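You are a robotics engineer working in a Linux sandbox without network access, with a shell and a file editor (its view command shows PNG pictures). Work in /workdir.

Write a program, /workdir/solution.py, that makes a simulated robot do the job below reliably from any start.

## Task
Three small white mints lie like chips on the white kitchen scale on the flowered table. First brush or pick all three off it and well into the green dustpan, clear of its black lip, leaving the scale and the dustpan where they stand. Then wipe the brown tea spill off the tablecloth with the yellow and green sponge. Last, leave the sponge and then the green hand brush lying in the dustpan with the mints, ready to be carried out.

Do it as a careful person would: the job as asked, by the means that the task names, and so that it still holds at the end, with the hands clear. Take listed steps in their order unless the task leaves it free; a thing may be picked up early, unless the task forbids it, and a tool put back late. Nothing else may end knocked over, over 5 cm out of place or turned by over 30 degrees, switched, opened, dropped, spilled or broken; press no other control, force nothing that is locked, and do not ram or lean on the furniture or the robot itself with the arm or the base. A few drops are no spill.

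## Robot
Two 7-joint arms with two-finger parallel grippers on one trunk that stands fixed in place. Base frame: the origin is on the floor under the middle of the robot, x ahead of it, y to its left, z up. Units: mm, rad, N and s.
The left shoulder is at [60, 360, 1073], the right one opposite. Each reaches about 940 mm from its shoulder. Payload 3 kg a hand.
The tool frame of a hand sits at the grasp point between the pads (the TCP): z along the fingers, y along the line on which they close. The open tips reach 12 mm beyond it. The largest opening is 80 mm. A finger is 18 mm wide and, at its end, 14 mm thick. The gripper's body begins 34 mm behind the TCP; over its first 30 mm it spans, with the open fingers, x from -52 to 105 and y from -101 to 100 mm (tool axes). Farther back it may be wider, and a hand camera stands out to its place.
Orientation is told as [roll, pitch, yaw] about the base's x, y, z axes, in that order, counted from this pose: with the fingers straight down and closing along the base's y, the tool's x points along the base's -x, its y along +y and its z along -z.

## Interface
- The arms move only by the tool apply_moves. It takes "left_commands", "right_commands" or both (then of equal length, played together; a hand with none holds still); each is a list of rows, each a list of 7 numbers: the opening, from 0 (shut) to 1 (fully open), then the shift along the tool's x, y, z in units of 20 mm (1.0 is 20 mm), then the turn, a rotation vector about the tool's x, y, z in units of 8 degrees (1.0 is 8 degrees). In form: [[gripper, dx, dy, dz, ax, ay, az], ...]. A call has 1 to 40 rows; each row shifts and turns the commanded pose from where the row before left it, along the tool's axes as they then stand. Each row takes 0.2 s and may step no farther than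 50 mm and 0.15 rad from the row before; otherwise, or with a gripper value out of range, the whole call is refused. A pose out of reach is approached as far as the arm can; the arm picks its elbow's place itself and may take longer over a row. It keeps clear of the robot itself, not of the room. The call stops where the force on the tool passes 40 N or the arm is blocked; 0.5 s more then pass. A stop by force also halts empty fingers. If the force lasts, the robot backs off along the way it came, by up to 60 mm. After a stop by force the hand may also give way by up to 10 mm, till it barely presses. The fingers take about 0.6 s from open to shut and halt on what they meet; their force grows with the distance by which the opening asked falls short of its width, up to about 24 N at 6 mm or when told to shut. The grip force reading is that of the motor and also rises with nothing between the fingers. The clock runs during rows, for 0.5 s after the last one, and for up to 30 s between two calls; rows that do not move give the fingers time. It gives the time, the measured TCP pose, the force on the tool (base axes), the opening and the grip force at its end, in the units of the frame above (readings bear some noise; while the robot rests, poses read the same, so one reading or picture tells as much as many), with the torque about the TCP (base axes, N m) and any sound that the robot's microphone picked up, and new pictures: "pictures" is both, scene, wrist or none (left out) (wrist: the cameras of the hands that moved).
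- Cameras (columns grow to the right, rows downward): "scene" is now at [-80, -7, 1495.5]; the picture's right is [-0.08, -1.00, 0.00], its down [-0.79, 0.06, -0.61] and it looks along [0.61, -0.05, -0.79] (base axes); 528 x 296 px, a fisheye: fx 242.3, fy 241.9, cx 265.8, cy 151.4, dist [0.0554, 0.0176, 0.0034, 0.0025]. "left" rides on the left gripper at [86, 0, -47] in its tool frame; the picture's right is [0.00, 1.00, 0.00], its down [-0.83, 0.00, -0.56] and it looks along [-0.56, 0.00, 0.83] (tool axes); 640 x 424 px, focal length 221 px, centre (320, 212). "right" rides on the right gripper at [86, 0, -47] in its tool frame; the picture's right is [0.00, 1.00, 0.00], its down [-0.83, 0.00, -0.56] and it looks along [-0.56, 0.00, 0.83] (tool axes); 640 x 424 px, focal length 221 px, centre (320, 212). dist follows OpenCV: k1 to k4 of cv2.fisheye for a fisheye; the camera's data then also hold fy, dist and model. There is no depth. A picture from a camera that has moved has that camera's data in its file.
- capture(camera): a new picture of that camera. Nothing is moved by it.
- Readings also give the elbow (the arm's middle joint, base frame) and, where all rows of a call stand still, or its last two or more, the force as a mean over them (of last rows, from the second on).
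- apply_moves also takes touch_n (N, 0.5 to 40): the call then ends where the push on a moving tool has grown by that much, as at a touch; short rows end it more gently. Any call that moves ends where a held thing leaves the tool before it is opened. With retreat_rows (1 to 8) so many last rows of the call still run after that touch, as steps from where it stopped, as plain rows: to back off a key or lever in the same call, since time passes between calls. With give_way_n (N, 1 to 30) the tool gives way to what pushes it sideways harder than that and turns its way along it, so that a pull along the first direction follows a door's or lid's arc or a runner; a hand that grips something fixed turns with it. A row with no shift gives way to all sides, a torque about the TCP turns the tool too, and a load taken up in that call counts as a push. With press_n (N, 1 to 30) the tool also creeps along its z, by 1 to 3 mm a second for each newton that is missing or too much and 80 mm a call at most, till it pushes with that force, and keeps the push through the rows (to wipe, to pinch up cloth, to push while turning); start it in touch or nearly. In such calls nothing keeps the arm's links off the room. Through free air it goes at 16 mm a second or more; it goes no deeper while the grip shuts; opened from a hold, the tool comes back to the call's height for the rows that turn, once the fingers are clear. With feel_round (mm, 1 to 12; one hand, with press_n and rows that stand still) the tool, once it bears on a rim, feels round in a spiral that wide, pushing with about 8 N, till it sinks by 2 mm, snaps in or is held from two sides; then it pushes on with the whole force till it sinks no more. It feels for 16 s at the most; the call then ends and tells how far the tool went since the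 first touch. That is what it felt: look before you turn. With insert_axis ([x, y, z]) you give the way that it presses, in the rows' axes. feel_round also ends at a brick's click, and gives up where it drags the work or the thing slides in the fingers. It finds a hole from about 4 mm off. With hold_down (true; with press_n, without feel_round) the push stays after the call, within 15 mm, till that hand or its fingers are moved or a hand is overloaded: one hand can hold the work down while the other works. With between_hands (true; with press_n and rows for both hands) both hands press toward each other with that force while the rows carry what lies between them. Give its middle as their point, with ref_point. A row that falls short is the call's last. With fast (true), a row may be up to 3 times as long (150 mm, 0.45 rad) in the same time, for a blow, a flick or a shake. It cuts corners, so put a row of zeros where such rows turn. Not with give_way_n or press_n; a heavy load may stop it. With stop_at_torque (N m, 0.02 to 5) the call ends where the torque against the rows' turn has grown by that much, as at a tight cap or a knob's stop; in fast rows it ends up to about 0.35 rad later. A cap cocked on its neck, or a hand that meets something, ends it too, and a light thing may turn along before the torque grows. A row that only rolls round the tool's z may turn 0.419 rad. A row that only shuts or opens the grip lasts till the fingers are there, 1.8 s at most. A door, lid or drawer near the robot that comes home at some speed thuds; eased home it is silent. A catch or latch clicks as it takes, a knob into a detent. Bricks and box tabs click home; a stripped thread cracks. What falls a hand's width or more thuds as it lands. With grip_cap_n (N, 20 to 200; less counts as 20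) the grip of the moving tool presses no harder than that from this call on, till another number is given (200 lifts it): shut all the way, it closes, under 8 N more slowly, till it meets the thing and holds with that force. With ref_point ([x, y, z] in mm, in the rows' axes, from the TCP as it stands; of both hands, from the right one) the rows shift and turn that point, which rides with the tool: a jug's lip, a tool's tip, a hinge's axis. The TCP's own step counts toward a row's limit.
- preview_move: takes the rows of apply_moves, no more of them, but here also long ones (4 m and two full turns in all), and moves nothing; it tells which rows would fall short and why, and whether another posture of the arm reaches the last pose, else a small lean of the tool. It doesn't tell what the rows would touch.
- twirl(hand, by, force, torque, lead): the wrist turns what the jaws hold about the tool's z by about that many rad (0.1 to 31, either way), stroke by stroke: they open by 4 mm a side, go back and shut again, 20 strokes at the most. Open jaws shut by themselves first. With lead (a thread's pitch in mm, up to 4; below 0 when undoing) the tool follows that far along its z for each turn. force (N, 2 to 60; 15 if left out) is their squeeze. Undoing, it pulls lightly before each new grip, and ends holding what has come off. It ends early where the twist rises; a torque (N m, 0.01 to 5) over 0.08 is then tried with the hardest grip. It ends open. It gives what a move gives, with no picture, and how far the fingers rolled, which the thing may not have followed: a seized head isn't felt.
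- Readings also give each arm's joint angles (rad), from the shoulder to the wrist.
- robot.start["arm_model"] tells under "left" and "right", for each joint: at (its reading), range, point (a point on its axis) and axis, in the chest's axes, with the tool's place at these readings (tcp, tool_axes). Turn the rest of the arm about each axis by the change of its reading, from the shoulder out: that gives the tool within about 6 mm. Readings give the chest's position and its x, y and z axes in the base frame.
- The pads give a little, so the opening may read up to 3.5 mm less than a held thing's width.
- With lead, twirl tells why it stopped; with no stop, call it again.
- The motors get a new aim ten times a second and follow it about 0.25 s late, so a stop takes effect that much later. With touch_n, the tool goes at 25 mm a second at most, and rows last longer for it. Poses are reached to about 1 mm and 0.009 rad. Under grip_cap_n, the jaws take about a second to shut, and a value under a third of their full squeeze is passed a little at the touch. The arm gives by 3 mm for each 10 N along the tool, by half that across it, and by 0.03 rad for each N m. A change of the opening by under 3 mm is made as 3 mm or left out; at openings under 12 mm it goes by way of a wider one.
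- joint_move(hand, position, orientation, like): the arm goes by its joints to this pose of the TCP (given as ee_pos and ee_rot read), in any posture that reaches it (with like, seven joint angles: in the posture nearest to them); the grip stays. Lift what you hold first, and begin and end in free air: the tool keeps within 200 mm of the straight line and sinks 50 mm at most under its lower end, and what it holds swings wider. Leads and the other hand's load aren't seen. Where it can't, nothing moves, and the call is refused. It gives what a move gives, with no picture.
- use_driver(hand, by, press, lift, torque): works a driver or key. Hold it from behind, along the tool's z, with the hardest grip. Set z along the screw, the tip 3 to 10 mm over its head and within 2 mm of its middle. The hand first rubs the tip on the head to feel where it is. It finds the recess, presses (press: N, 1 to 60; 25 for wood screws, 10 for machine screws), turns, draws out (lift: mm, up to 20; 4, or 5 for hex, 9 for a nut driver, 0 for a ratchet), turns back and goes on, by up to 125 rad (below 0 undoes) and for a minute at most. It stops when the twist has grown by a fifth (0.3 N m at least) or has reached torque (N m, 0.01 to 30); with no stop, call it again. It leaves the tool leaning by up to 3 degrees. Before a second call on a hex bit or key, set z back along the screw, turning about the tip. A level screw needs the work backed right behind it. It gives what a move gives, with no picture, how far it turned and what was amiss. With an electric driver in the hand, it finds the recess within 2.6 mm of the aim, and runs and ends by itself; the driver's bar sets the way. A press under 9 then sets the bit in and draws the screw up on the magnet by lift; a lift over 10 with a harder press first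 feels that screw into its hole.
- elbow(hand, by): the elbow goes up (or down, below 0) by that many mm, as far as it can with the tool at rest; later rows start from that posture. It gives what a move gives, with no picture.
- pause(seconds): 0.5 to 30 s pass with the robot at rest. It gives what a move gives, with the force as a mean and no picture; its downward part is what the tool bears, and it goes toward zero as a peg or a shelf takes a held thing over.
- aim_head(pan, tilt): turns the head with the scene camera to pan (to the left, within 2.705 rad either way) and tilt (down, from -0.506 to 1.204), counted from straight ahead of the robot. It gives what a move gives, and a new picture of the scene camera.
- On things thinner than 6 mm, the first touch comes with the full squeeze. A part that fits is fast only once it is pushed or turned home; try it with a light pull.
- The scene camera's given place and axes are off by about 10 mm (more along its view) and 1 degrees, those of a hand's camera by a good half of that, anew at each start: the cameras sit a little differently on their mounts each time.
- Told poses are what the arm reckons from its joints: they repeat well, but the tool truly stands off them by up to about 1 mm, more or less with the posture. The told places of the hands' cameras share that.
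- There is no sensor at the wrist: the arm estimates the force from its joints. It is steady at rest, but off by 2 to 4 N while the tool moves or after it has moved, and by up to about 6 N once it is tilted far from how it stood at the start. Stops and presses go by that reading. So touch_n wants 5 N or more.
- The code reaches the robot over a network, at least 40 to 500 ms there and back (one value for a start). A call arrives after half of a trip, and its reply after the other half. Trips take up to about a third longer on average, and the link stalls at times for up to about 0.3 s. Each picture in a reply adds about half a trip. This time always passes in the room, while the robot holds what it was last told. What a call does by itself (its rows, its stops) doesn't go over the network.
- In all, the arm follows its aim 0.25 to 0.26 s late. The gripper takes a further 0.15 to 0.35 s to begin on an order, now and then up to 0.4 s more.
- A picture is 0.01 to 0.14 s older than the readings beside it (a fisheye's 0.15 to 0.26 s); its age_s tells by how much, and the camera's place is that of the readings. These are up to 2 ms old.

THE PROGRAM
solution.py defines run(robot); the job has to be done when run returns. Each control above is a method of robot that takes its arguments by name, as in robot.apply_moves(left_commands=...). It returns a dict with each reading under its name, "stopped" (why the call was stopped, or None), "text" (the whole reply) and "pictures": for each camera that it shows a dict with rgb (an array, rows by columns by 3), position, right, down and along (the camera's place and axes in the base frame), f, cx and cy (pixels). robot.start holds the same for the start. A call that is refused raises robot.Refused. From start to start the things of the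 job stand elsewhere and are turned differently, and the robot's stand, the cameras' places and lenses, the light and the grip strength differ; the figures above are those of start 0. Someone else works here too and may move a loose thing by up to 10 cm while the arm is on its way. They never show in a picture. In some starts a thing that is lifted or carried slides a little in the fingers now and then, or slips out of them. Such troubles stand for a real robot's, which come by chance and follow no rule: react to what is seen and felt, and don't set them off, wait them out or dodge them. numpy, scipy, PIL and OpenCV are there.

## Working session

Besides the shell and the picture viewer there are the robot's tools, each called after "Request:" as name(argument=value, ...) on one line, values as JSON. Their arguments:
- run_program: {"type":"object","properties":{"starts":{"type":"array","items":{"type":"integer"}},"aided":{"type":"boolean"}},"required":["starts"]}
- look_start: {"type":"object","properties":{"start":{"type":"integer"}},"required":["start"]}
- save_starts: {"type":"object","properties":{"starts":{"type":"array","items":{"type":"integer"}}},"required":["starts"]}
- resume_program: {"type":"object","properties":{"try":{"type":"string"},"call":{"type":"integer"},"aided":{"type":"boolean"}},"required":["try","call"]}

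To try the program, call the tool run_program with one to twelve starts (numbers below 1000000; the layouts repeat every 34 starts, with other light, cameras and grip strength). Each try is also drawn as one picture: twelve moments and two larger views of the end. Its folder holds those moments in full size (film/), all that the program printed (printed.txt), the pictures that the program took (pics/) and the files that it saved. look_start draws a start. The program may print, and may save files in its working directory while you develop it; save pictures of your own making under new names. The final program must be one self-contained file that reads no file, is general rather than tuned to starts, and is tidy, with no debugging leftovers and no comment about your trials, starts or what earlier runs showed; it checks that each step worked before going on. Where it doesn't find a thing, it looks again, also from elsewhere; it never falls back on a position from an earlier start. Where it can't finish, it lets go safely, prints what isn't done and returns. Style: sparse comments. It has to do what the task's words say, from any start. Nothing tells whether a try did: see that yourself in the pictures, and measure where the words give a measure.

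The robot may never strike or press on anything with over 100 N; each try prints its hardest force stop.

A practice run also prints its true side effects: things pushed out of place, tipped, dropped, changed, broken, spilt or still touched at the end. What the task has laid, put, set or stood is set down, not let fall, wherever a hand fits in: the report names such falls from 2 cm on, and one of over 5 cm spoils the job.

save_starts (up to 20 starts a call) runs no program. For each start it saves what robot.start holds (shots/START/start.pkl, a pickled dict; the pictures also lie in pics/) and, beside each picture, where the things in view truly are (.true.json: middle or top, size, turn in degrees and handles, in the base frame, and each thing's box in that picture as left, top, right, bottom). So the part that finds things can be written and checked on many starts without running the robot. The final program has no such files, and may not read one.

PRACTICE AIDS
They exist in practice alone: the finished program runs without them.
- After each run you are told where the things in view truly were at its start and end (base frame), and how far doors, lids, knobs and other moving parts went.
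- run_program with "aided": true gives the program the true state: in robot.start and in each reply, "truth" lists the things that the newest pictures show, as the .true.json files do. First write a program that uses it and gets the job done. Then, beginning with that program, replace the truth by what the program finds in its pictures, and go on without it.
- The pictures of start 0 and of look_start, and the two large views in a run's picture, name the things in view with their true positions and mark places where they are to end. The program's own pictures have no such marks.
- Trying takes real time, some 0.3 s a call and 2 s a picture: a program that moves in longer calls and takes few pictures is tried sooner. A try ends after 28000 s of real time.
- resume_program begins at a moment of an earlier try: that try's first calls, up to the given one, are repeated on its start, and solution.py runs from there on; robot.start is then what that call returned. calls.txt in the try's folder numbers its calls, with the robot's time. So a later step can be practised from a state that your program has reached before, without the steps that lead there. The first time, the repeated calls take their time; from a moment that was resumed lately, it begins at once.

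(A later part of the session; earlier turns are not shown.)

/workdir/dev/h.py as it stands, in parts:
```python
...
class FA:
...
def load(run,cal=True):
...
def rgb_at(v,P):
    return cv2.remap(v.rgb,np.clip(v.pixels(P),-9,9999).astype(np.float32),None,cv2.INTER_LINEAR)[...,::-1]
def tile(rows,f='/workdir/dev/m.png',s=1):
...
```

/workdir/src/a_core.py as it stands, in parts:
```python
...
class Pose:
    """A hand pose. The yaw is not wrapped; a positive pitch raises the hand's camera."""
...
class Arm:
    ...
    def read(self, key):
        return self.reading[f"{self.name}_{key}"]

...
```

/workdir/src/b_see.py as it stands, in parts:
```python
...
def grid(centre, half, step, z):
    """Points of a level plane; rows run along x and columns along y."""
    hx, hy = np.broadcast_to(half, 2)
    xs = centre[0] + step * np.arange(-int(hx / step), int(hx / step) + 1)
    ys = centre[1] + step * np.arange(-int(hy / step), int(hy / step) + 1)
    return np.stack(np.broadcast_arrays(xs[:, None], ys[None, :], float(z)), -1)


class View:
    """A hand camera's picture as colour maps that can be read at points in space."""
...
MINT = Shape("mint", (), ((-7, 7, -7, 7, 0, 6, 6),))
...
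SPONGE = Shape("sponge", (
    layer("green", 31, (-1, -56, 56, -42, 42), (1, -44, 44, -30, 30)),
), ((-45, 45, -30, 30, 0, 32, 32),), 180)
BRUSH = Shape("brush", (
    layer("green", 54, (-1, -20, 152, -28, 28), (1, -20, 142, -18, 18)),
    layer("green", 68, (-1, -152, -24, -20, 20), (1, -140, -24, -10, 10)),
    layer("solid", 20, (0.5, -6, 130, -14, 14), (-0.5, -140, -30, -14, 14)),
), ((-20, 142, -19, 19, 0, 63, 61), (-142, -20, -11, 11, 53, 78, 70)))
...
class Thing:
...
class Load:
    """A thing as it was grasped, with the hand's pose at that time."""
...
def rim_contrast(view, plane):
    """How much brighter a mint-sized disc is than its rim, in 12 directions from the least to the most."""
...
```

Request:
run_program(starts=[0,5,13], aided=true)

```text
start 0: the program ran to its end; ended at 316 s after 114 calls; force stops 0; side effects: none; picture: runs/007_start0/film.png
truly, at the start (base frame, mm): mint middle [644.0, -202.0, 771.0], turned 49.0 degrees; dustpan middle [600.0, 142.0, 782.0], turned 90.0 degrees; mint middle [654.0, -320.0, 771.0], turned -12.0 degrees; mint middle [530.0, -259.0, 771.0], turned -151.0 degrees; sponge middle [520.0, -80.0, 766.0]; hand brush middle [800.0, 10.0, 789.0], turned 90.0 degrees; kitchen scale middle [620.0, -260.0, 759.0], turned 90.0 degrees; kitchen scale tare button middle [706.0, -205.0, 769.0], slid to -0.0 (shut 0.0, open 2.0)
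truly, at the end (base frame, mm): dustpan middle [600.0, 142.0, 782.0], turned 90.0 degrees; sponge middle [655.0, 214.0, 770.0]; hand brush middle [655.0, 150.0, 793.0], turned 159.0 degrees
truly, parts that move: kitchen scale tare button slides from 0 (shut) to 2 (open) mm: -0 at the start, -0 to -0 on the way, -0 at the end
0, 138.0, 756.0], -116.0, 0), ('sponge', [655.0, 214.0, 770.0], None, None), ('hand b', [800.0, 10.0, 789.0], 90.0, 0)]
   284.3 l 7 rows  -> (672 70 930.2) yaw -32 pitch 28 gap 74.5 gf 0.2 F [0.7, 1.2, 0.2]  [1s]
  look 24 [('mint', [542.0, 192.0, 757.0], -125.0, 0), ('dustpa', [600.0, 142.0, 782.0], 90.0, 0), ('mint', [502.0, 160.0, 757.0], 122.0, 0), ('mint', [531.0, 138.0, 756.0], -116.0, 0), ('sponge', [655.0, 214.0, 770.0], None, None), ('hand b', [800.0, 10.0, 789.0], 90.0, 0)]
   287.5 l 11 rows  -> (741 20 930.9) yaw -89 pitch 8 gap 74.5 gf 0.1 F [0.9, 0.5, -1.4]  [2s]
  look 25 [('dustpa', [600.0, 142.0, 782.0], 90.0, 0), ('mint', [502.0, 160.0, 757.0], 122.0, 0), ('mint', [531.0, 138.0, 756.0], -116.0, 0), ('sponge', [655.0, 214.0, 770.0], None, None), ('hand b', [800.0, 10.0, 789.0], 90.0, 0)]
 * fit ('brush', [799.9, 129.2, 750.8], np.float64(-89.3), np.float64(0.67)) [0.2s]
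 * choose left ('(800 94 803.8) yaw -89 pitch 0', 'room 12.0 slack 18') [0.0s]
   289.7 l 5 rows  -> (801 94 863.7) yaw -89 pitch 0 gap 62.3 gf 0.0 F [0.5, 1.0, -0.2]  [2s]
  look 26 [('dustpa', [600.0, 142.0, 782.0], 90.0, 0), ('mint', [502.0, 160.0, 757.0], 122.0, 0), ('sponge', [655.0, 214.0, 770.0], None, None), ('hand b', [800.0, 10.0, 789.0], 90.0, 0)]
 * still_there True [0.0s]
   293.6 l 14 rows {'touch_n': 8.0} -> (801 94 818.0) yaw -89 pitch 0 gap 62.3 gf 0.0 F [1.3, 0.8, -0.3]  [3s]
   296.7 l 12 rows {'touch_n': 6.0} -> (801 94 803.5) yaw -89 pitch 0 gap 62.3 gf 0.1 F [0.4, 0.6, 0.9]  [3s]
   298.5 l 1 rows  -> (801 94 803.6) yaw -89 pitch 0 gap 36.1 gf 23.6 F [0.1, 0.7, 0.8]  [2s]
 * choose left ('(577 181 806.6) yaw -21 pitch 0', 'room 8.9 slack 121') [0.4s]
   303.5 l 19 rows  -> (576 181 836.4) yaw -21 pitch -0 gap 36.1 gf 24.3 F [0.8, -0.9, -2.1]  [8s]
   305.2 l 5 rows {'touch_n': 8.0} -> (578 180 823.7) yaw -21 pitch 0 gap 36.1 gf 23.3 F [0.1, 1.4, -1.7]  [2s]
   308.1 l 19 rows {'touch_n': 6.0} -> (577 181 811.9) yaw -21 pitch -0 gap 35.7 gf 23.9 F [0.1, 0.3, -2.6] STOP stopped in row 11 (left hand): the force on the tool changed by as much as was asked; the commanded pose now lies on the row's line, as far along as the tool got [4s]
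   309.4 l 1 rows  -> (578 181 812.1) yaw -21 pitch -0 gap 54.0 gf 0.1 F [0.5, 2.2, -0.3]  [2s]
   311.6 l 7 rows  -> (577 180 872.6) yaw -21 pitch -0 gap 54.0 gf 0.0 F [0.7, 0.3, 0.6]  [2s]
Done: leaving the brush in the dustpan
   315.4 l 16 rows  -> (352 500 1081.3) yaw -0 pitch 0 gap 54.0 gf 0.1 F [0.6, 0.4, 0.5]  [3s]

start 5: the program ran to its end; ended at 377 s after 127 calls; force stops 0; side effects: mint broken; picture: runs/007_start5/film.png
truly, at the start (base frame, mm): mint middle [439.0, -146.0, 771.0], turned -56.0 degrees; dustpan middle [500.0, 192.0, 782.0], turned 90.0 degrees; mint middle [569.0, -243.0, 771.0], turned 2.0 degrees; mint middle [523.0, -246.0, 771.0], turned -166.0 degrees; sponge middle [455.0, -52.0, 766.0]; hand brush middle [678.0, 130.0, 789.0], turned -87.0 degrees; kitchen scale tare button middle [606.0, -155.0, 769.0], slid to -0.0 (shut 0.0, open 2.0); kitchen scale middle [520.0, -210.0, 759.0], turned 90.0 degrees; single paper bucket middle [803.0, -191.0, 824.0], turned 101.0 degrees; plastic bag middle [734.0, -415.0, 760.0]; paper bucket middle [698.0, -600.0, 840.0], turned 90.0 degrees; paper bucket middle [698.0, -600.0, 832.0], turned 30.0 degrees; paper bucket middle [698.0, -600.0, 824.0], turned 105.0 degrees; packing sleeve middle [698.0, -600.0, 845.0]; marker pen middle [750.0, 240.0, 759.0], turned 102.0 degrees; tied handle middle [722.0, 465.0, 836.0]
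truly, at the end (base frame, mm): dustpan middle [500.0, 192.0, 782.0], turned 90.0 degrees; sponge middle [561.0, 266.0, 770.0]; hand brush middle [452.0, 276.0, 772.0], turned -44.0 degrees; paper bucket middle [698.0, -600.0, 840.0], turned 90.0 degrees; paper bucket middle [698.0, -600.0, 832.0], turned 30.0 degrees; paper bucket middle [698.0, -600.0, 824.0], turned 105.0 degrees; packing sleeve middle [698.0, -600.0, 845.0]
truly, parts that move: kitchen scale tare button slides from 0 (shut) to 2 (open) mm: -0 at the start, -0 to -0 on the way, -0 at the end
None, None), ('hand b', [678.0, 130.0, 789.0], -87.0, 0)]
   339.1 l 18 rows  -> (676 111 930.9) yaw -90 pitch 8 gap 73.8 gf 0.0 F [-0.3, -1.2, -2.2]  [4s]
  look 30 [('mint', [445.0, 226.0, 757.0], 124.0, 0), ('dustpa', [500.0, 192.0, 782.0], 90.0, 0), ('mint', [429.0, 190.0, 756.0], 38.0, 0), ('mint', [430.0, 250.0, 757.0], 19.0, 0), ('sponge', [554.0, 265.0, 770.0], None, None), ('hand b', [678.0, 130.0, 789.0], -87.0, 0)]
   343.7 l 15 rows  -> (621 130 930.1) yaw -180 pitch 20 gap 73.8 gf 0.0 F [0.4, -0.9, -0.2]  [4s]
  look 31 [('mint', [445.0, 226.0, 757.0], 124.0, 0), ('dustpa', [500.0, 192.0, 782.0], 90.0, 0), ('mint', [429.0, 190.0, 756.0], 38.0, 0), ('mint', [430.0, 250.0, 757.0], 19.0, 0), ('sponge', [554.0, 265.0, 770.0], None, None), ('hand b', [678.0, 130.0, 789.0], -87.0, 0)]
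 * fit ('brush', [677.8, 129.0, 750.4], np.float64(-87.0), np.float64(0.79)) [0.2s]
 * choose left ('(680 94 803.4) yaw -87 pitch 0', 'room 12.0 slack 130') [0.0s]
   348.6 l 16 rows  -> (680 94 863.1) yaw -87 pitch 0 gap 61.8 gf 0.2 F [0.9, -1.3, -2.0]  [3s]
  look 32 [('dustpa', [500.0, 192.0, 782.0], 90.0, 0), ('mint', [429.0, 190.0, 756.0], 38.0, 0), ('sponge', [554.0, 265.0, 770.0], None, None), ('hand b', [678.0, 130.0, 789.0], -87.0, 0)]
 * still_there True [0.0s]
   353.0 l 14 rows {'touch_n': 8.0} -> (679 94 817.7) yaw -87 pitch 0 gap 61.8 gf 0.0 F [0.7, -1.4, -1.5]  [3s]
   356.3 l 12 rows {'touch_n': 6.0} -> (680 94 803.9) yaw -87 pitch 0 gap 61.8 gf 0.1 F [-0.3, -0.4, 0.2]  [2s]
   358.4 l 1 rows  -> (680 94 804.0) yaw -87 pitch 0 gap 36.0 gf 38.0 F [-0.3, -0.2, 0.2]  [2s]
 * choose left ('(489 219 807.0) yaw -17 pitch 0', 'room 2.0 slack 118') [0.4s]
   363.5 l 19 rows  -> (489 219 836.8) yaw -17 pitch 0 gap 36.0 gf 38.0 F [0.7, -1.5, -4.3]  [7s]
   365.4 l 5 rows {'touch_n': 8.0} -> (489 219 825.1) yaw -17 pitch 0 gap 36.0 gf 37.8 F [0.2, -1.3, -3.2]  [3s]
   368.7 l 20 rows {'touch_n': 6.0} -> (488 220 812.6) yaw -17 pitch 0 gap 35.9 gf 37.2 F [0.5, -1.4, -2.4] STOP stopped in row 12 (left hand): the force on the tool changed by as much as was asked; the commanded pose now lies on the row's line, as far along as the tool got [4s]
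   370.6 l 1 rows  -> (488 220 812.7) yaw -17 pitch -0 gap 54.0 gf 0.3 F [1.3, -2.2, -0.9]  [2s]
   373.0 l 7 rows  -> (488 219 872.4) yaw -17 pitch 0 gap 54.0 gf 0.1 F [0.8, -1.7, -0.7]  [4s]
Done: leaving the brush in the dustpan
   376.7 l 14 rows  -> (351 501 1079.2) yaw -0 pitch -0 gap 54.0 gf 0.1 F [2.0, -1.8, -1.5]  [3s]

start 13: the program ran to its end; ended at 309 s after 115 calls; force stops 0; side effects: mint broken; picture: runs/007_start13/film.png
truly, at the start (base frame, mm): mint middle [530.0, -201.0, 771.0], turned -131.0 degrees; dustpan middle [550.0, 192.0, 782.0], turned 90.0 degrees; mint middle [543.0, -286.0, 771.0], turned -69.0 degrees; mint middle [545.0, -136.0, 771.0], turned 50.0 degrees; sponge middle [532.0, -51.0, 766.0]; hand brush middle [733.0, 121.0, 789.0], turned -86.0 degrees; kitchen scale middle [570.0, -210.0, 759.0], turned 90.0 degrees; kitchen scale tare button middle [656.0, -155.0, 769.0], slid to -0.0 (shut 0.0, open 2.0); marker pen middle [800.0, 240.0, 759.0], turned 102.0 degrees; single paper bucket middle [853.0, -191.0, 824.0], turned 101.0 degrees; tied handle middle [772.0, 465.0, 836.0]; plastic bag middle [784.0, -415.0, 760.0]; finished bucket middle [770.0, 465.0, 825.0], turned 160.0 degrees; long loose string middle [926.0, 156.0, 766.0]; paper bucket middle [748.0, -600.0, 840.0], turned 90.0 degrees; paper bucket middle [748.0, -600.0, 832.0], turned 30.0 degrees
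truly, at the end (base frame, mm): dustpan middle [550.0, 192.0, 782.0], turned 90.0 degrees; sponge middle [606.0, 265.0, 770.0]; hand brush middle [527.0, 231.0, 793.0], turned -18.0 degrees
truly, parts that move: kitchen scale tare button slides from 0 (shut) to 2 (open) mm: -0 at the start, -0 to -0 on the way, -0 at the end
0, 770.0], None, None), ('hand b', [733.0, 121.0, 789.0], -86.0, 0)]
   277.9 l 8 rows  -> (698 133 930.2) yaw -25 pitch 28 gap 73.6 gf 0.1 F [0.9, 2.5, 1.0]  [1s]
  look 24 [('mint', [483.0, 199.0, 756.0], -103.0, 0), ('dustpa', [550.0, 192.0, 782.0], 90.0, 0), ('mint', [483.0, 250.0, 757.0], 123.0, 1), ('mint', [493.0, 230.0, 757.0], -129.0, 0), ('sponge', [606.0, 265.0, 770.0], None, None), ('hand b', [733.0, 121.0, 789.0], -86.0, 0)]
   281.3 l 12 rows  -> (733 101 930.1) yaw -90 pitch 8 gap 73.6 gf 0.2 F [-0.7, 1.9, 0.5]  [3s]
  look 25 [('mint', [483.0, 199.0, 756.0], -103.0, 0), ('dustpa', [550.0, 192.0, 782.0], 90.0, 0), ('mint', [483.0, 250.0, 757.0], 123.0, 1), ('mint', [493.0, 230.0, 757.0], -129.0, 0), ('sponge', [606.0, 265.0, 770.0], None, None), ('hand b', [733.0, 121.0, 789.0], -86.0, 0)]
 * fit ('brush', [734.0, 119.8, 750.0], np.float64(-86.6), np.float64(0.88)) [0.2s]
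 * choose left ('(736 85 803.0) yaw -87 pitch 0', 'room 12.0 slack 74') [0.0s]
   283.3 l 4 rows  -> (736 85 863.3) yaw -87 pitch 0 gap 61.6 gf 0.0 F [-0.2, 2.2, 0.3]  [2s]
  look 26 [('dustpa', [550.0, 192.0, 782.0], 90.0, 0), ('mint', [483.0, 250.0, 757.0], 123.0, 1), ('sponge', [606.0, 265.0, 770.0], None, None), ('hand b', [733.0, 121.0, 789.0], -86.0, 0)]
 * still_there True [0.0s]
   287.1 l 14 rows {'touch_n': 8.0} -> (736 85 815.8) yaw -87 pitch 0 gap 61.6 gf 0.1 F [-0.2, 1.8, 0.8]  [3s]
   290.1 l 11 rows {'touch_n': 6.0} -> (736 85 803.8) yaw -87 pitch 0 gap 61.6 gf 0.1 F [-0.6, 1.0, 2.0]  [3s]
   291.9 l 1 rows  -> (736 85 803.7) yaw -87 pitch 0 gap 36.0 gf 35.1 F [-1.2, 1.0, 1.9]  [3s]
 * choose left ('(561 220 806.7) yaw -18 pitch 0', 'room 3.0 slack 122') [0.4s]
   296.8 l 19 rows  -> (561 220 835.6) yaw -18 pitch -0 gap 36.0 gf 34.3 F [0.6, 0.9, -1.8]  [8s]
   298.5 l 5 rows {'touch_n': 8.0} -> (562 220 825.0) yaw -18 pitch 0 gap 36.0 gf 34.7 F [-0.6, 0.9, -0.7]  [2s]
   302.3 l 20 rows {'touch_n': 6.0} -> (562 219 807.4) yaw -18 pitch 0 gap 36.0 gf 35.1 F [0.1, 1.2, -1.1] STOP stopped in row 15 (left hand): the force on the tool changed by as much as was asked; the commanded pose now lies on the row's line, as far along as the tool got [8s]
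   303.6 l 1 rows  -> (562 220 807.3) yaw -18 pitch 0 gap 54.0 gf 0.0 F [0.9, 2.3, 1.1]  [3s]
   305.7 l 7 rows  -> (561 219 866.8) yaw -18 pitch 0 gap 54.0 gf 0.1 F [0.1, 0.5, -0.3]  [3s]
Done: leaving the brush in the dustpan
   309.4 l 15 rows  -> (351 500 1079.5) yaw 0 pitch 0 gap 54.0 gf 0.2 F [-0.5, 0.3, 1.9]  [3s]
```

View /workdir/runs/007_start5/film.png

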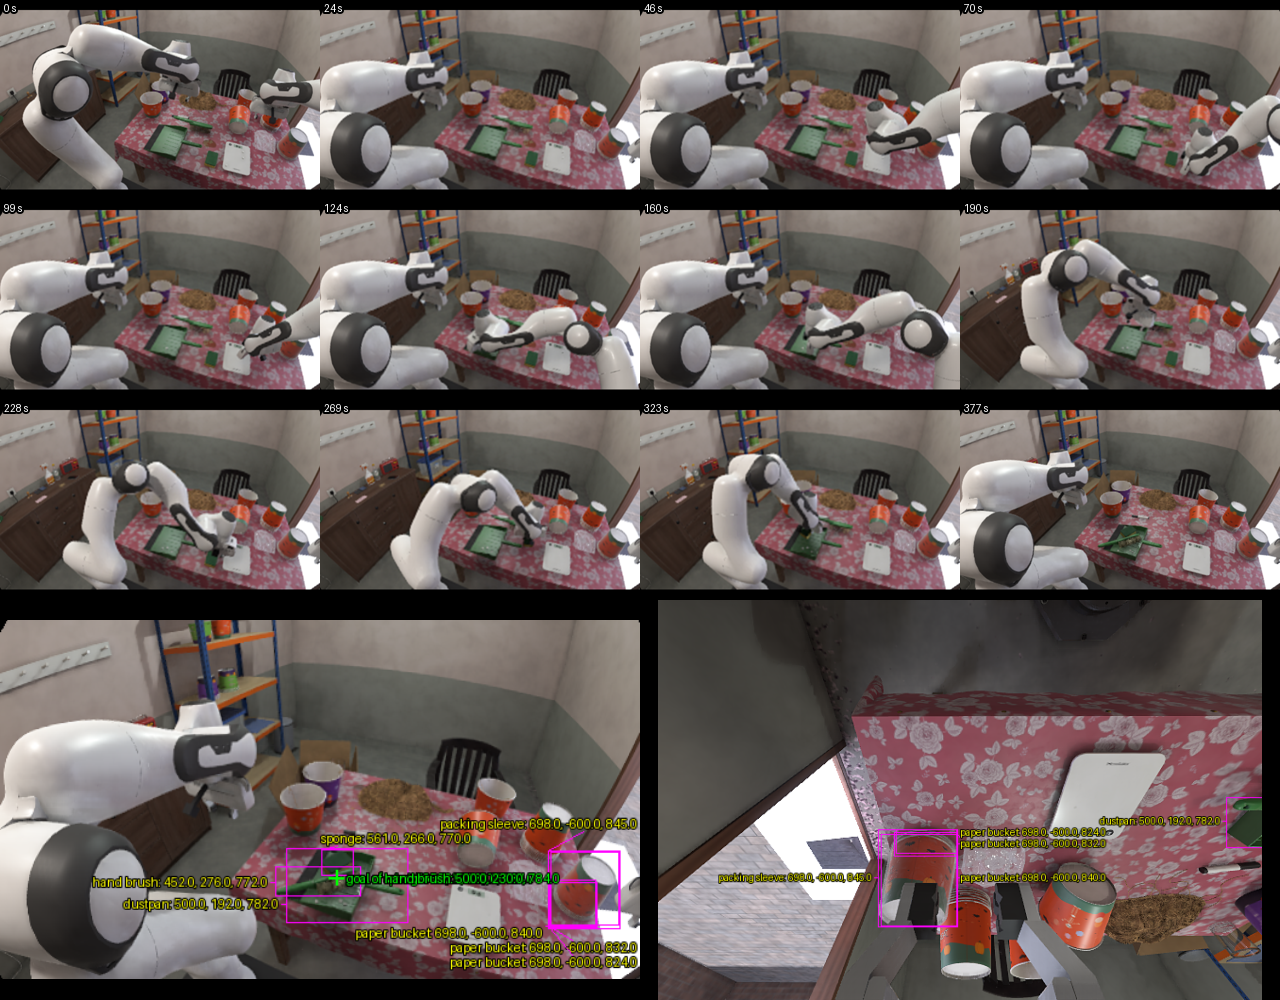

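```bash
cd /workdir; grep -v '^  look' runs/007_start5/printed.txt | cut -c1-200 | sed -n 9,135p
```

```text
    35.0 r 13 rows  -> (610 -191 1010.1) yaw 87 pitch 8 gap 80.0 gf 0.0 F [1.5, 0.8, -1.4]  [4s]
    39.5 r 15 rows  -> (558 -188 1011.3) yaw 177 pitch 20 gap 80.0 gf 0.0 F [1.8, -1.2, -1.8]  [4s]
 * calibrate 750.4476406857253 [1.4s]
 * fit ('scale', [520.8, -210.0, 750.4], np.float64(0.0), np.float64(0.94)) [0.2s]
 * fit ('dustpan', [500.7, 149.8, 750.4], np.float64(90.5), np.float64(0.87)) [1.0s]
 * fit ('sponge', [455.3, -52.3, 750.4], np.float64(-1.2), np.float64(0.9)) [0.1s]
 * fit ('brush', [676.7, 130.2, 750.4], np.float64(-86.7), np.float64(0.88)) [0.3s]
 * find_spill (512, [548.0, -66.0, 750.0], [617.0, 24.0, 750.0]) [0.2s]
Done: finding the things
    46.4 r 11 rows  -> (491 -155 919.9) yaw 118 pitch 22 gap 80.0 gf 0.2 F [1.8, -1.8, -3.8]  [7s]
    50.4 r 12 rows  -> (520 -211 921.0) yaw 58 pitch 0 gap 80.0 gf 0.0 F [0.5, 2.0, -1.7]  [4s]
    55.9 r 20 rows  -> (539 -245 920.4) yaw -62 pitch 14 gap 80.0 gf 0.0 F [-1.8, 2.6, 0.2]  [5s]
 * find_mints [([523.3, -245.9, 768.4], 0.173), ([568.9, -242.8, 768.4], 0.16), ([439.1, -146.5, 768.4], 0.128)] [0.2s]
 * choose right ('(439 -146 781.6) yaw 74 pitch 0', 'room 34.4 slack 164') [0.0s]
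 * choose right ('(440 229 770.4) yaw 254 pitch 0', 'room 12.9 slack 12') [1.0s]
    63.5 r 24 rows  -> (439 -146 823.3) yaw 74 pitch -0 gap 36.0 gf 0.0 F [1.1, -0.3, -0.2]  [6s]
    67.1 r 10 rows {'touch_n': 8.0} -> (440 -147 794.4) yaw 74 pitch 0 gap 36.0 gf 0.1 F [2.0, -0.4, 0.0]  [3s]
    70.2 r 11 rows {'touch_n': 6.0} -> (439 -146 781.9) yaw 74 pitch 0 gap 36.0 gf 0.1 F [1.1, -0.7, 0.9]  [3s]
    71.7 r 1 rows  -> (439 -146 782.0) yaw 74 pitch -0 gap 9.2 gf 37.9 F [-0.1, 0.8, -0.8]  [3s]
 * choose right ('(440 229 770.4) yaw 254 pitch 0', 'room 12.9 slack 12') [1.0s]
    80.3 r 33 rows  -> (440 228 799.6) yaw 254 pitch -0 gap 9.0 gf 38.4 F [-0.5, 0.7, 0.1]  [11s]
    82.4 r 6 rows {'touch_n': 8.0} -> (440 230 786.3) yaw 254 pitch 0 gap 9.0 gf 38.0 F [0.9, -0.3, -0.4]  [3s]
    86.0 r 13 rows {'touch_n': 6.0} -> (440 229 771.2) yaw 254 pitch 0 gap 9.0 gf 37.8 F [2.3, -1.7, 0.0]  [6s]
    87.5 r 1 rows  -> (440 229 771.2) yaw 254 pitch 0 gap 26.0 gf 0.0 F [0.9, -0.4, 0.2]  [3s]
    89.8 r 7 rows  -> (439 229 831.4) yaw 254 pitch 0 gap 26.0 gf 0.1 F [0.5, 0.4, -2.6]  [3s]
 * choose right ('(523 -246 781.6) yaw 51 pitch 0', 'room 12.3 slack 156') [0.0s]
 * choose right ('(430 249 770.4) yaw 240 pitch 0', 'room 12.5 slack 28') [1.3s]
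    99.2 r 36 rows  -> (521 -247 823.2) yaw 51 pitch -0 gap 36.0 gf 0.2 F [0.8, -1.1, -1.9]  [9s]
   102.8 r 10 rows {'touch_n': 8.0} -> (524 -246 793.7) yaw 51 pitch 0 gap 36.0 gf 0.0 F [2.0, -0.2, -0.7]  [2s]
   105.9 r 11 rows {'touch_n': 6.0} -> (524 -245 783.0) yaw 51 pitch 0 gap 36.0 gf 0.1 F [0.3, -0.2, 2.3]  [3s]
   107.4 r 1 rows  -> (524 -245 783.0) yaw 51 pitch 0 gap 8.5 gf 38.2 F [0.4, -0.3, 2.4]  [2s]
 * choose right ('(430 249 770.4) yaw 240 pitch 0', 'room 12.5 slack 28') [1.3s]
   117.0 r 36 rows  -> (430 249 799.8) yaw 240 pitch -0 gap 8.3 gf 37.7 F [1.2, 1.3, -0.3]  [14s]
   119.1 r 6 rows {'touch_n': 8.0} -> (430 249 786.4) yaw 240 pitch -0 gap 8.3 gf 37.8 F [1.0, -0.9, 1.5]  [3s]
   122.6 r 13 rows {'touch_n': 6.0} -> (430 250 771.3) yaw 240 pitch 0 gap 8.3 gf 37.7 F [0.6, -0.3, 3.2]  [5s]
   124.1 r 1 rows  -> (430 250 771.3) yaw 240 pitch 0 gap 26.3 gf 0.1 F [1.7, 1.3, 4.6]  [2s]
   126.4 r 7 rows  -> (429 250 830.0) yaw 240 pitch 0 gap 26.3 gf 0.0 F [0.2, -0.1, -1.1]  [3s]
 * choose right ('(569 -243 781.6) yaw 58 pitch 0', 'room 50.5 slack 164') [0.0s]
 * choose right ('(430 189 770.4) yaw 101 pitch 0', 'room 7.0 slack 137') [1.1s]
   134.9 r 32 rows  -> (570 -243 822.5) yaw 58 pitch -0 gap 36.3 gf 0.1 F [0.6, 0.3, -0.7]  [9s]
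   138.2 r 9 rows {'touch_n': 8.0} -> (570 -243 794.8) yaw 58 pitch 0 gap 36.3 gf 0.0 F [1.2, -1.3, 0.5]  [2s]
   141.3 r 11 rows {'touch_n': 6.0} -> (568 -243 781.7) yaw 58 pitch -0 gap 36.3 gf 0.0 F [1.2, 0.6, -1.2]  [3s]
   142.9 r 1 rows  -> (568 -243 781.7) yaw 58 pitch -0 gap 8.5 gf 37.7 F [1.2, 0.7, -1.2]  [2s]
 * choose right ('(430 189 770.4) yaw 101 pitch 0', 'room 7.0 slack 137') [1.2s]
   150.6 r 28 rows  -> (432 190 800.9) yaw 101 pitch 0 gap 8.1 gf 37.7 F [2.3, 1.4, -1.4]  [13s]
   152.7 r 6 rows {'touch_n': 8.0} -> (431 189 785.7) yaw 101 pitch 0 gap 8.1 gf 38.4 F [0.8, 2.1, 0.0]  [3s]
   156.2 r 13 rows {'touch_n': 6.0} -> (430 190 771.0) yaw 101 pitch 0 gap 8.1 gf 38.1 F [1.5, -0.2, -0.9]  [5s]
   157.8 r 1 rows  -> (430 190 771.1) yaw 101 pitch -1 gap 26.1 gf 0.0 F [0.8, 0.2, 2.2]  [2s]
   160.1 r 7 rows  -> (430 189 831.4) yaw 101 pitch -0 gap 26.1 gf 0.0 F [0.5, -0.7, -1.2]  [2s]
   165.8 r 24 rows  -> (350 -500 1080.5) yaw 0 pitch -0 gap 26.1 gf 0.0 F [1.3, 0.4, -1.6]  [7s]
   169.1 l 12 rows  -> (563 257 920.5) yaw 24 pitch 24 gap 80.0 gf 0.1 F [1.1, -2.3, 0.5]  [4s]
   174.2 l 18 rows  -> (501 208 920.4) yaw -86 pitch 8 gap 80.0 gf 0.1 F [0.3, -0.9, -0.5]  [3s]
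   178.8 l 15 rows  -> (444 227 920.4) yaw -176 pitch 20 gap 80.0 gf 0.1 F [0.5, -1.3, -0.6]  [4s]
 * find_mints [([429.5, 249.3, 753.4], 0.2), ([444.5, 225.3, 753.4], 0.2)] [0.2s]
Setback: not all mints are seen in the dustpan
   181.5 l 5 rows  -> (444 226 960.3) yaw -176 pitch 20 gap 80.0 gf 0.0 F [0.4, -1.3, -0.5]  [3s]
   184.7 l 11 rows  -> (414 172 920.4) yaw -119 pitch 22 gap 80.0 gf 0.1 F [0.6, -1.3, -1.8]  [3s]
   189.6 l 17 rows  -> (499 208 920.8) yaw -19 pitch 28 gap 80.0 gf 0.2 F [1.3, -1.9, -1.6]  [5s]
   193.9 l 14 rows  -> (477 286 920.4) yaw 61 pitch 14 gap 80.0 gf 0.3 F [1.4, -3.5, 0.4]  [4s]
 * find_mints [([428.7, 189.0, 753.4], 0.2), ([429.7, 249.0, 753.4], 0.2), ([443.7, 226.0, 753.4], 0.2)] [0.2s]
   197.3 l 8 rows  -> (562 257 919.7) yaw 24 pitch 24 gap 80.0 gf 0.1 F [1.3, -2.0, -1.4]  [3s]
   201.7 l 14 rows  -> (499 232 921.1) yaw -57 pitch -0 gap 80.0 gf 0.0 F [2.0, -1.7, 0.0]  [4s]
   207.2 l 20 rows  -> (444 226 920.0) yaw -177 pitch 20 gap 80.0 gf 0.1 F [0.7, -2.7, -0.2]  [6s]
 * find_mints [([429.5, 188.3, 753.4], 0.2), ([429.5, 249.3, 753.4], 0.2), ([443.5, 225.5, 753.4], 0.2)] [0.2s]
Done: putting the mints in the dustpan
   211.2 l 11 rows  -> (447 -70 930.3) yaw -116 pitch 8 gap 80.0 gf 0.1 F [1.7, -0.8, -0.9]  [4s]
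   215.5 l 13 rows  -> (512 -111 931.1) yaw -46 pitch 28 gap 80.0 gf 0.0 F [1.3, -1.5, -1.4]  [3s]
   219.8 l 14 rows  -> (486 -31 930.0) yaw 34 pitch 14 gap 80.0 gf 0.0 F [2.8, -2.0, -0.6]  [4s]
 * fit ('sponge', [454.8, -52.2, 750.4], np.float64(-1.1), np.float64(0.88)) [0.0s]
 * choose left ('(449 -52 776.4) yaw -181 pitch 0', 'room 10.0 slack 75') [0.0s]
   228.5 l 35 rows  -> (448 -52 836.1) yaw -181 pitch 0 gap 80.0 gf 0.2 F [0.8, -0.9, -0.8]  [9s]
 * still_there True [0.0s]
   232.8 l 14 rows {'touch_n': 8.0} -> (449 -52 790.6) yaw -181 pitch 0 gap 80.0 gf 0.0 F [0.0, 0.1, -2.0]  [7s]
   236.2 l 12 rows {'touch_n': 6.0} -> (448 -52 776.7) yaw -181 pitch 0 gap 80.0 gf 0.0 F [1.7, -0.6, -1.8]  [7s]
   237.7 l 1 rows  -> (449 -53 777.7) yaw -181 pitch 0 gap 41.9 gf 6.8 F [1.5, -0.7, -0.1]  [5s]
 * plan_strokes [('(550 -27 774.7) yaw -195 pitch 0', '(604 -41 774.7) yaw -195 pitch 0'), ('(602 -1 774.7) yaw 15 pitch 0', '(571 -9 774.7) yaw 15 pitch 0'), ('(600 7 774.7) yaw 15 pitch 0', '(577 1 
   241.9 l 12 rows  -> (550 -26 797.2) yaw -195 pitch -0 gap 41.6 gf 6.1 F [0.9, -1.0, -0.9]  [20s]
   243.4 l 3 rows {'touch_n': 8.0} -> (550 -27 794.0) yaw -195 pitch 1 gap 41.6 gf 5.8 F [1.2, -1.2, 0.2]  [9s]
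   247.7 l 19 rows {'touch_n': 6.0} -> (551 -28 776.1) yaw -195 pitch 0 gap 41.9 gf 6.6 F [0.3, -1.6, 1.7] STOP stopped in row 17 (left hand): the force on the tool changed by as much as was asked; th
   254.8 l 31 rows  -> (551 -26 774.4) yaw -195 pitch 0 gap 41.9 gf 7.1 F [3.7, -2.2, 4.7]  [31s]
   263.2 l 37 rows  -> (600 -0 795.3) yaw 15 pitch 0 gap 41.6 gf 5.9 F [-0.3, -2.0, -1.0]  [32s]
   264.7 l 3 rows {'touch_n': 8.0} -> (603 -1 794.5) yaw 15 pitch 0 gap 41.6 gf 5.4 F [-0.6, -1.8, -0.7]  [4s]
   268.8 l 19 rows {'touch_n': 6.0} -> (603 -1 776.9) yaw 15 pitch -0 gap 41.9 gf 7.4 F [1.0, -0.9, 3.6] STOP stopped in row 16 (left hand): the force on the tool changed by as much as was asked; the 
   274.3 l 23 rows  -> (600 -1 774.2) yaw 15 pitch 1 gap 41.9 gf 7.3 F [-1.8, -2.5, 3.6]  [21s]
   276.1 l 4 rows  -> (601 8 796.8) yaw 15 pitch 0 gap 41.6 gf 6.2 F [0.9, -2.4, -1.6]  [6s]
   277.6 l 3 rows {'touch_n': 8.0} -> (600 8 794.2) yaw 15 pitch 0 gap 41.6 gf 6.1 F [1.1, -2.4, -1.6]  [4s]
   281.8 l 19 rows {'touch_n': 6.0} -> (600 7 776.5) yaw 15 pitch 0 gap 41.9 gf 7.0 F [0.1, -2.0, 3.1] STOP stopped in row 17 (left hand): the force on the tool changed by as much as was asked; the co
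   286.5 l 19 rows  -> (600 7 774.0) yaw 15 pitch 0 gap 41.9 gf 7.3 F [-1.6, -2.9, 3.0]  [22s]
   290.3 l 14 rows  -> (624 -46 797.2) yaw 1 pitch 0 gap 41.6 gf 6.2 F [0.4, -1.5, -1.8]  [16s]
   291.8 l 3 rows {'touch_n': 8.0} -> (623 -48 794.1) yaw 0 pitch 0 gap 41.6 gf 5.8 F [0.5, -1.4, -0.8]  [7s]
   296.3 l 19 rows {'touch_n': 6.0} -> (624 -48 775.7) yaw 0 pitch -0 gap 41.9 gf 6.6 F [1.0, -0.7, 2.4] STOP stopped in row 18 (left hand): the force on the tool changed by as much as was asked; the 
   305.0 l 39 rows  -> (621 -48 773.4) yaw 0 pitch 0 gap 41.9 gf 7.2 F [-3.8, -2.1, 4.1]  [41s]
   311.0 l 25 rows  -> (502 -97 872.9) yaw -136 pitch 22 gap 41.6 gf 6.3 F [0.8, -1.4, -2.1]  [27s]
   314.9 l 12 rows  -> (596 -80 875.5) yaw -76 pitch -0 gap 41.6 gf 6.8 F [0.8, -1.8, -0.1]  [12s]
 * tea_left 0 [43.1s]
Done: wiping up the tea
 * choose left ('(560 264 780.7) yaw -20 pitch 0', 'room 12.2 slack 129') [0.0s]
   320.6 l 20 rows  -> (560 264 812.1) yaw -21 pitch 0 gap 41.6 gf 6.2 F [1.4, -0.3, 0.4]  [19s]
   322.7 l 6 rows {'touch_n': 8.0} -> (560 263 798.4) yaw -20 pitch 0 gap 41.6 gf 6.1 F [-0.1, -1.3, -0.9]  [9s]
   327.0 l 20 rows {'touch_n': 6.0} -> (561 263 780.3) yaw -21 pitch 0 gap 41.9 gf 6.6 F [1.1, -1.2, 2.9] STOP stopped in row 17 (left hand): the force on the tool changed by as much as was asked; the
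   328.5 l 1 rows  -> (560 263 779.3) yaw -21 pitch 0 gap 73.8 gf 0.1 F [1.7, -1.8, -0.1]  [5s]
   330.8 l 7 rows  -> (560 263 839.5) yaw -21 pitch 0 gap 73.8 gf 0.0 F [1.4, -1.8, -1.0]  [4s]
Done: leaving the sponge in the dustpan
   334.0 l 11 rows  -> (742 154 930.9) yaw 20 pitch 24 gap 73.8 gf 0.1 F [3.0, -2.4, -1.0]  [3s]
   339.1 l 18 rows  -> (676 111 930.9) yaw -90 pitch 8 gap 73.8 gf 0.0 F [-0.3, -1.2, -2.2]  [4s]
   343.7 l 15 rows  -> (621 130 930.1) yaw -180 pitch 20 gap 73.8 gf 0.0 F [0.4, -0.9, -0.2]  [4s]
 * fit ('brush', [677.8, 129.0, 750.4], np.float64(-87.0), np.float64(0.79)) [0.2s]
 * choose left ('(680 94 803.4) yaw -87 pitch 0', 'room 12.0 slack 130') [0.0s]
   348.6 l 16 rows  -> (680 94 863.1) yaw -87 pitch 0 gap 61.8 gf 0.2 F [0.9, -1.3, -2.0]  [3s]
 * still_there True [0.0s]
   353.0 l 14 rows {'touch_n': 8.0} -> (679 94 817.7) yaw -87 pitch 0 gap 61.8 gf 0.0 F [0.7, -1.4, -1.5]  [3s]
   356.3 l 12 rows {'touch_n': 6.0} -> (680 94 803.9) yaw -87 pitch 0 gap 61.8 gf 0.1 F [-0.3, -0.4, 0.2]  [2s]
   358.4 l 1 rows  -> (680 94 804.0) yaw -87 pitch 0 gap 36.0 gf 38.0 F [-0.3, -0.2, 0.2]  [2s]
 * choose left ('(489 219 807.0) yaw -17 pitch 0', 'room 2.0 slack 118') [0.4s]
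   363.5 l 19 rows  -> (489 219 836.8) yaw -17 pitch 0 gap 36.0 gf 38.0 F [0.7, -1.5, -4.3]  [7s]
   365.4 l 5 rows {'touch_n': 8.0} -> (489 219 825.1) yaw -17 pitch 0 gap 36.0 gf 37.8 F [0.2, -1.3, -3.2]  [3s]
   368.7 l 20 rows {'touch_n': 6.0} -> (488 220 812.6) yaw -17 pitch 0 gap 35.9 gf 37.2 F [0.5, -1.4, -2.4] STOP stopped in row 12 (left hand): the force on the tool changed by as much as was asked; t
   370.6 l 1 rows  -> (488 220 812.7) yaw -17 pitch -0 gap 54.0 gf 0.3 F [1.3, -2.2, -0.9]  [2s]
   373.0 l 7 rows  -> (488 219 872.4) yaw -17 pitch 0 gap 54.0 gf 0.1 F [0.8, -1.7, -0.7]  [4s]
Done: leaving the brush in the dustpan
   376.7 l 14 rows  -> (351 501 1079.2) yaw -0 pitch -0 gap 54.0 gf 0.1 F [2.0, -1.8, -1.5]  [3s]
```

```bash
cd /workdir; cat >> dev/h.py <<'E'
SH={s.name:s for s in (MINT,SPONGE,BRUSH)}
def load2(run):
    S=pickle.load(open(f'/workdir/runs/{run}/views.pkl','rb'))
    A={n:FA(n) for n in ('left','right')}; V=[]
    for d in S:
        a=A[d['arm']]; ax=d['axes']; a.mount=d['mount']
        a.pose=Pose(np.array(d['at']),d['yaw'],float(np.degrees(np.arcsin(ax[2,0])))); a.gap=d['gap']; l=d['load']
        a.load=l and Load(Thing(SH[l['shape']],l['at'],l['yaw']),Pose(*l['g']))
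        v=View(a,d['pic']); v.rgb=d['pic']['rgb']; v.truth=d.get('truth'); v.load=a.load; V.append(v)
    return V
E
grep -n 'look\|find_mints' runs/007_start5/printed.txt | cut -c1-60 | sed -n 14,26p
cat > dev/t11.py <<'E'
exec(open('/workdir/dev/h.py').read())
V=load2('007_start5'); P=grid((480,230),110,1,759.4)
rows=[[rgb_at(v,P) for v in V[14:20]],[v.read('white',P) for v in V[14:20]],[rim_contrast(v,P)[:4].mean(0)*5 for v in V[14:20]]]
for v in V[14:20]: print([ round(float(v.read(k,np.array([[[429,189,759.4]]]))[0,0]),2) for k in ('light','red','blue')])
tile(rows)
E
python dev/t11.py
```

```text
49:  look 12 [('mint', [440.0, 229.0, 757.0], 124.0, 0), ('d
62:  look 13 [('mint', [445.0, 226.0, 757.0], 124.0, 0), ('d
74:  look 14 [('mint', [445.0, 226.0, 757.0], 124.0, 0), ('d
76:  look 15 [('mint', [445.0, 226.0, 757.0], 124.0, 0), ('d
78:  look 16 [('mint', [445.0, 226.0, 757.0], 124.0, 0), ('d
79: * find_mints [([429.5, 249.3, 753.4], 0.2), ([444.5, 225
83:  look 17 [('mint', [445.0, 226.0, 757.0], 124.0, 0), ('d
85:  look 18 [('mint', [445.0, 226.0, 757.0], 124.0, 0), ('d
87:  look 19 [('mint', [445.0, 226.0, 757.0], 124.0, 0), ('d
88: * find_mints [([428.7, 189.0, 753.4], 0.2), ([429.7, 249
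90:  look 20 [('mint', [445.0, 226.0, 757.0], 124.0, 0), ('d
92:  look 21 [('mint', [445.0, 226.0, 757.0], 124.0, 0), ('d
94:  look 22 [('mint', [445.0, 226.0, 757.0], 124.0, 0), ('d
[0.11, 0.06, -0.07]
[0.29, 0.03, -0.05]
[0.67, -0.0, -0.03]
[0.8, 0.0, -0.06]
[0.67, 0.0, -0.04]
[0.62, -0.01, -0.05]
```

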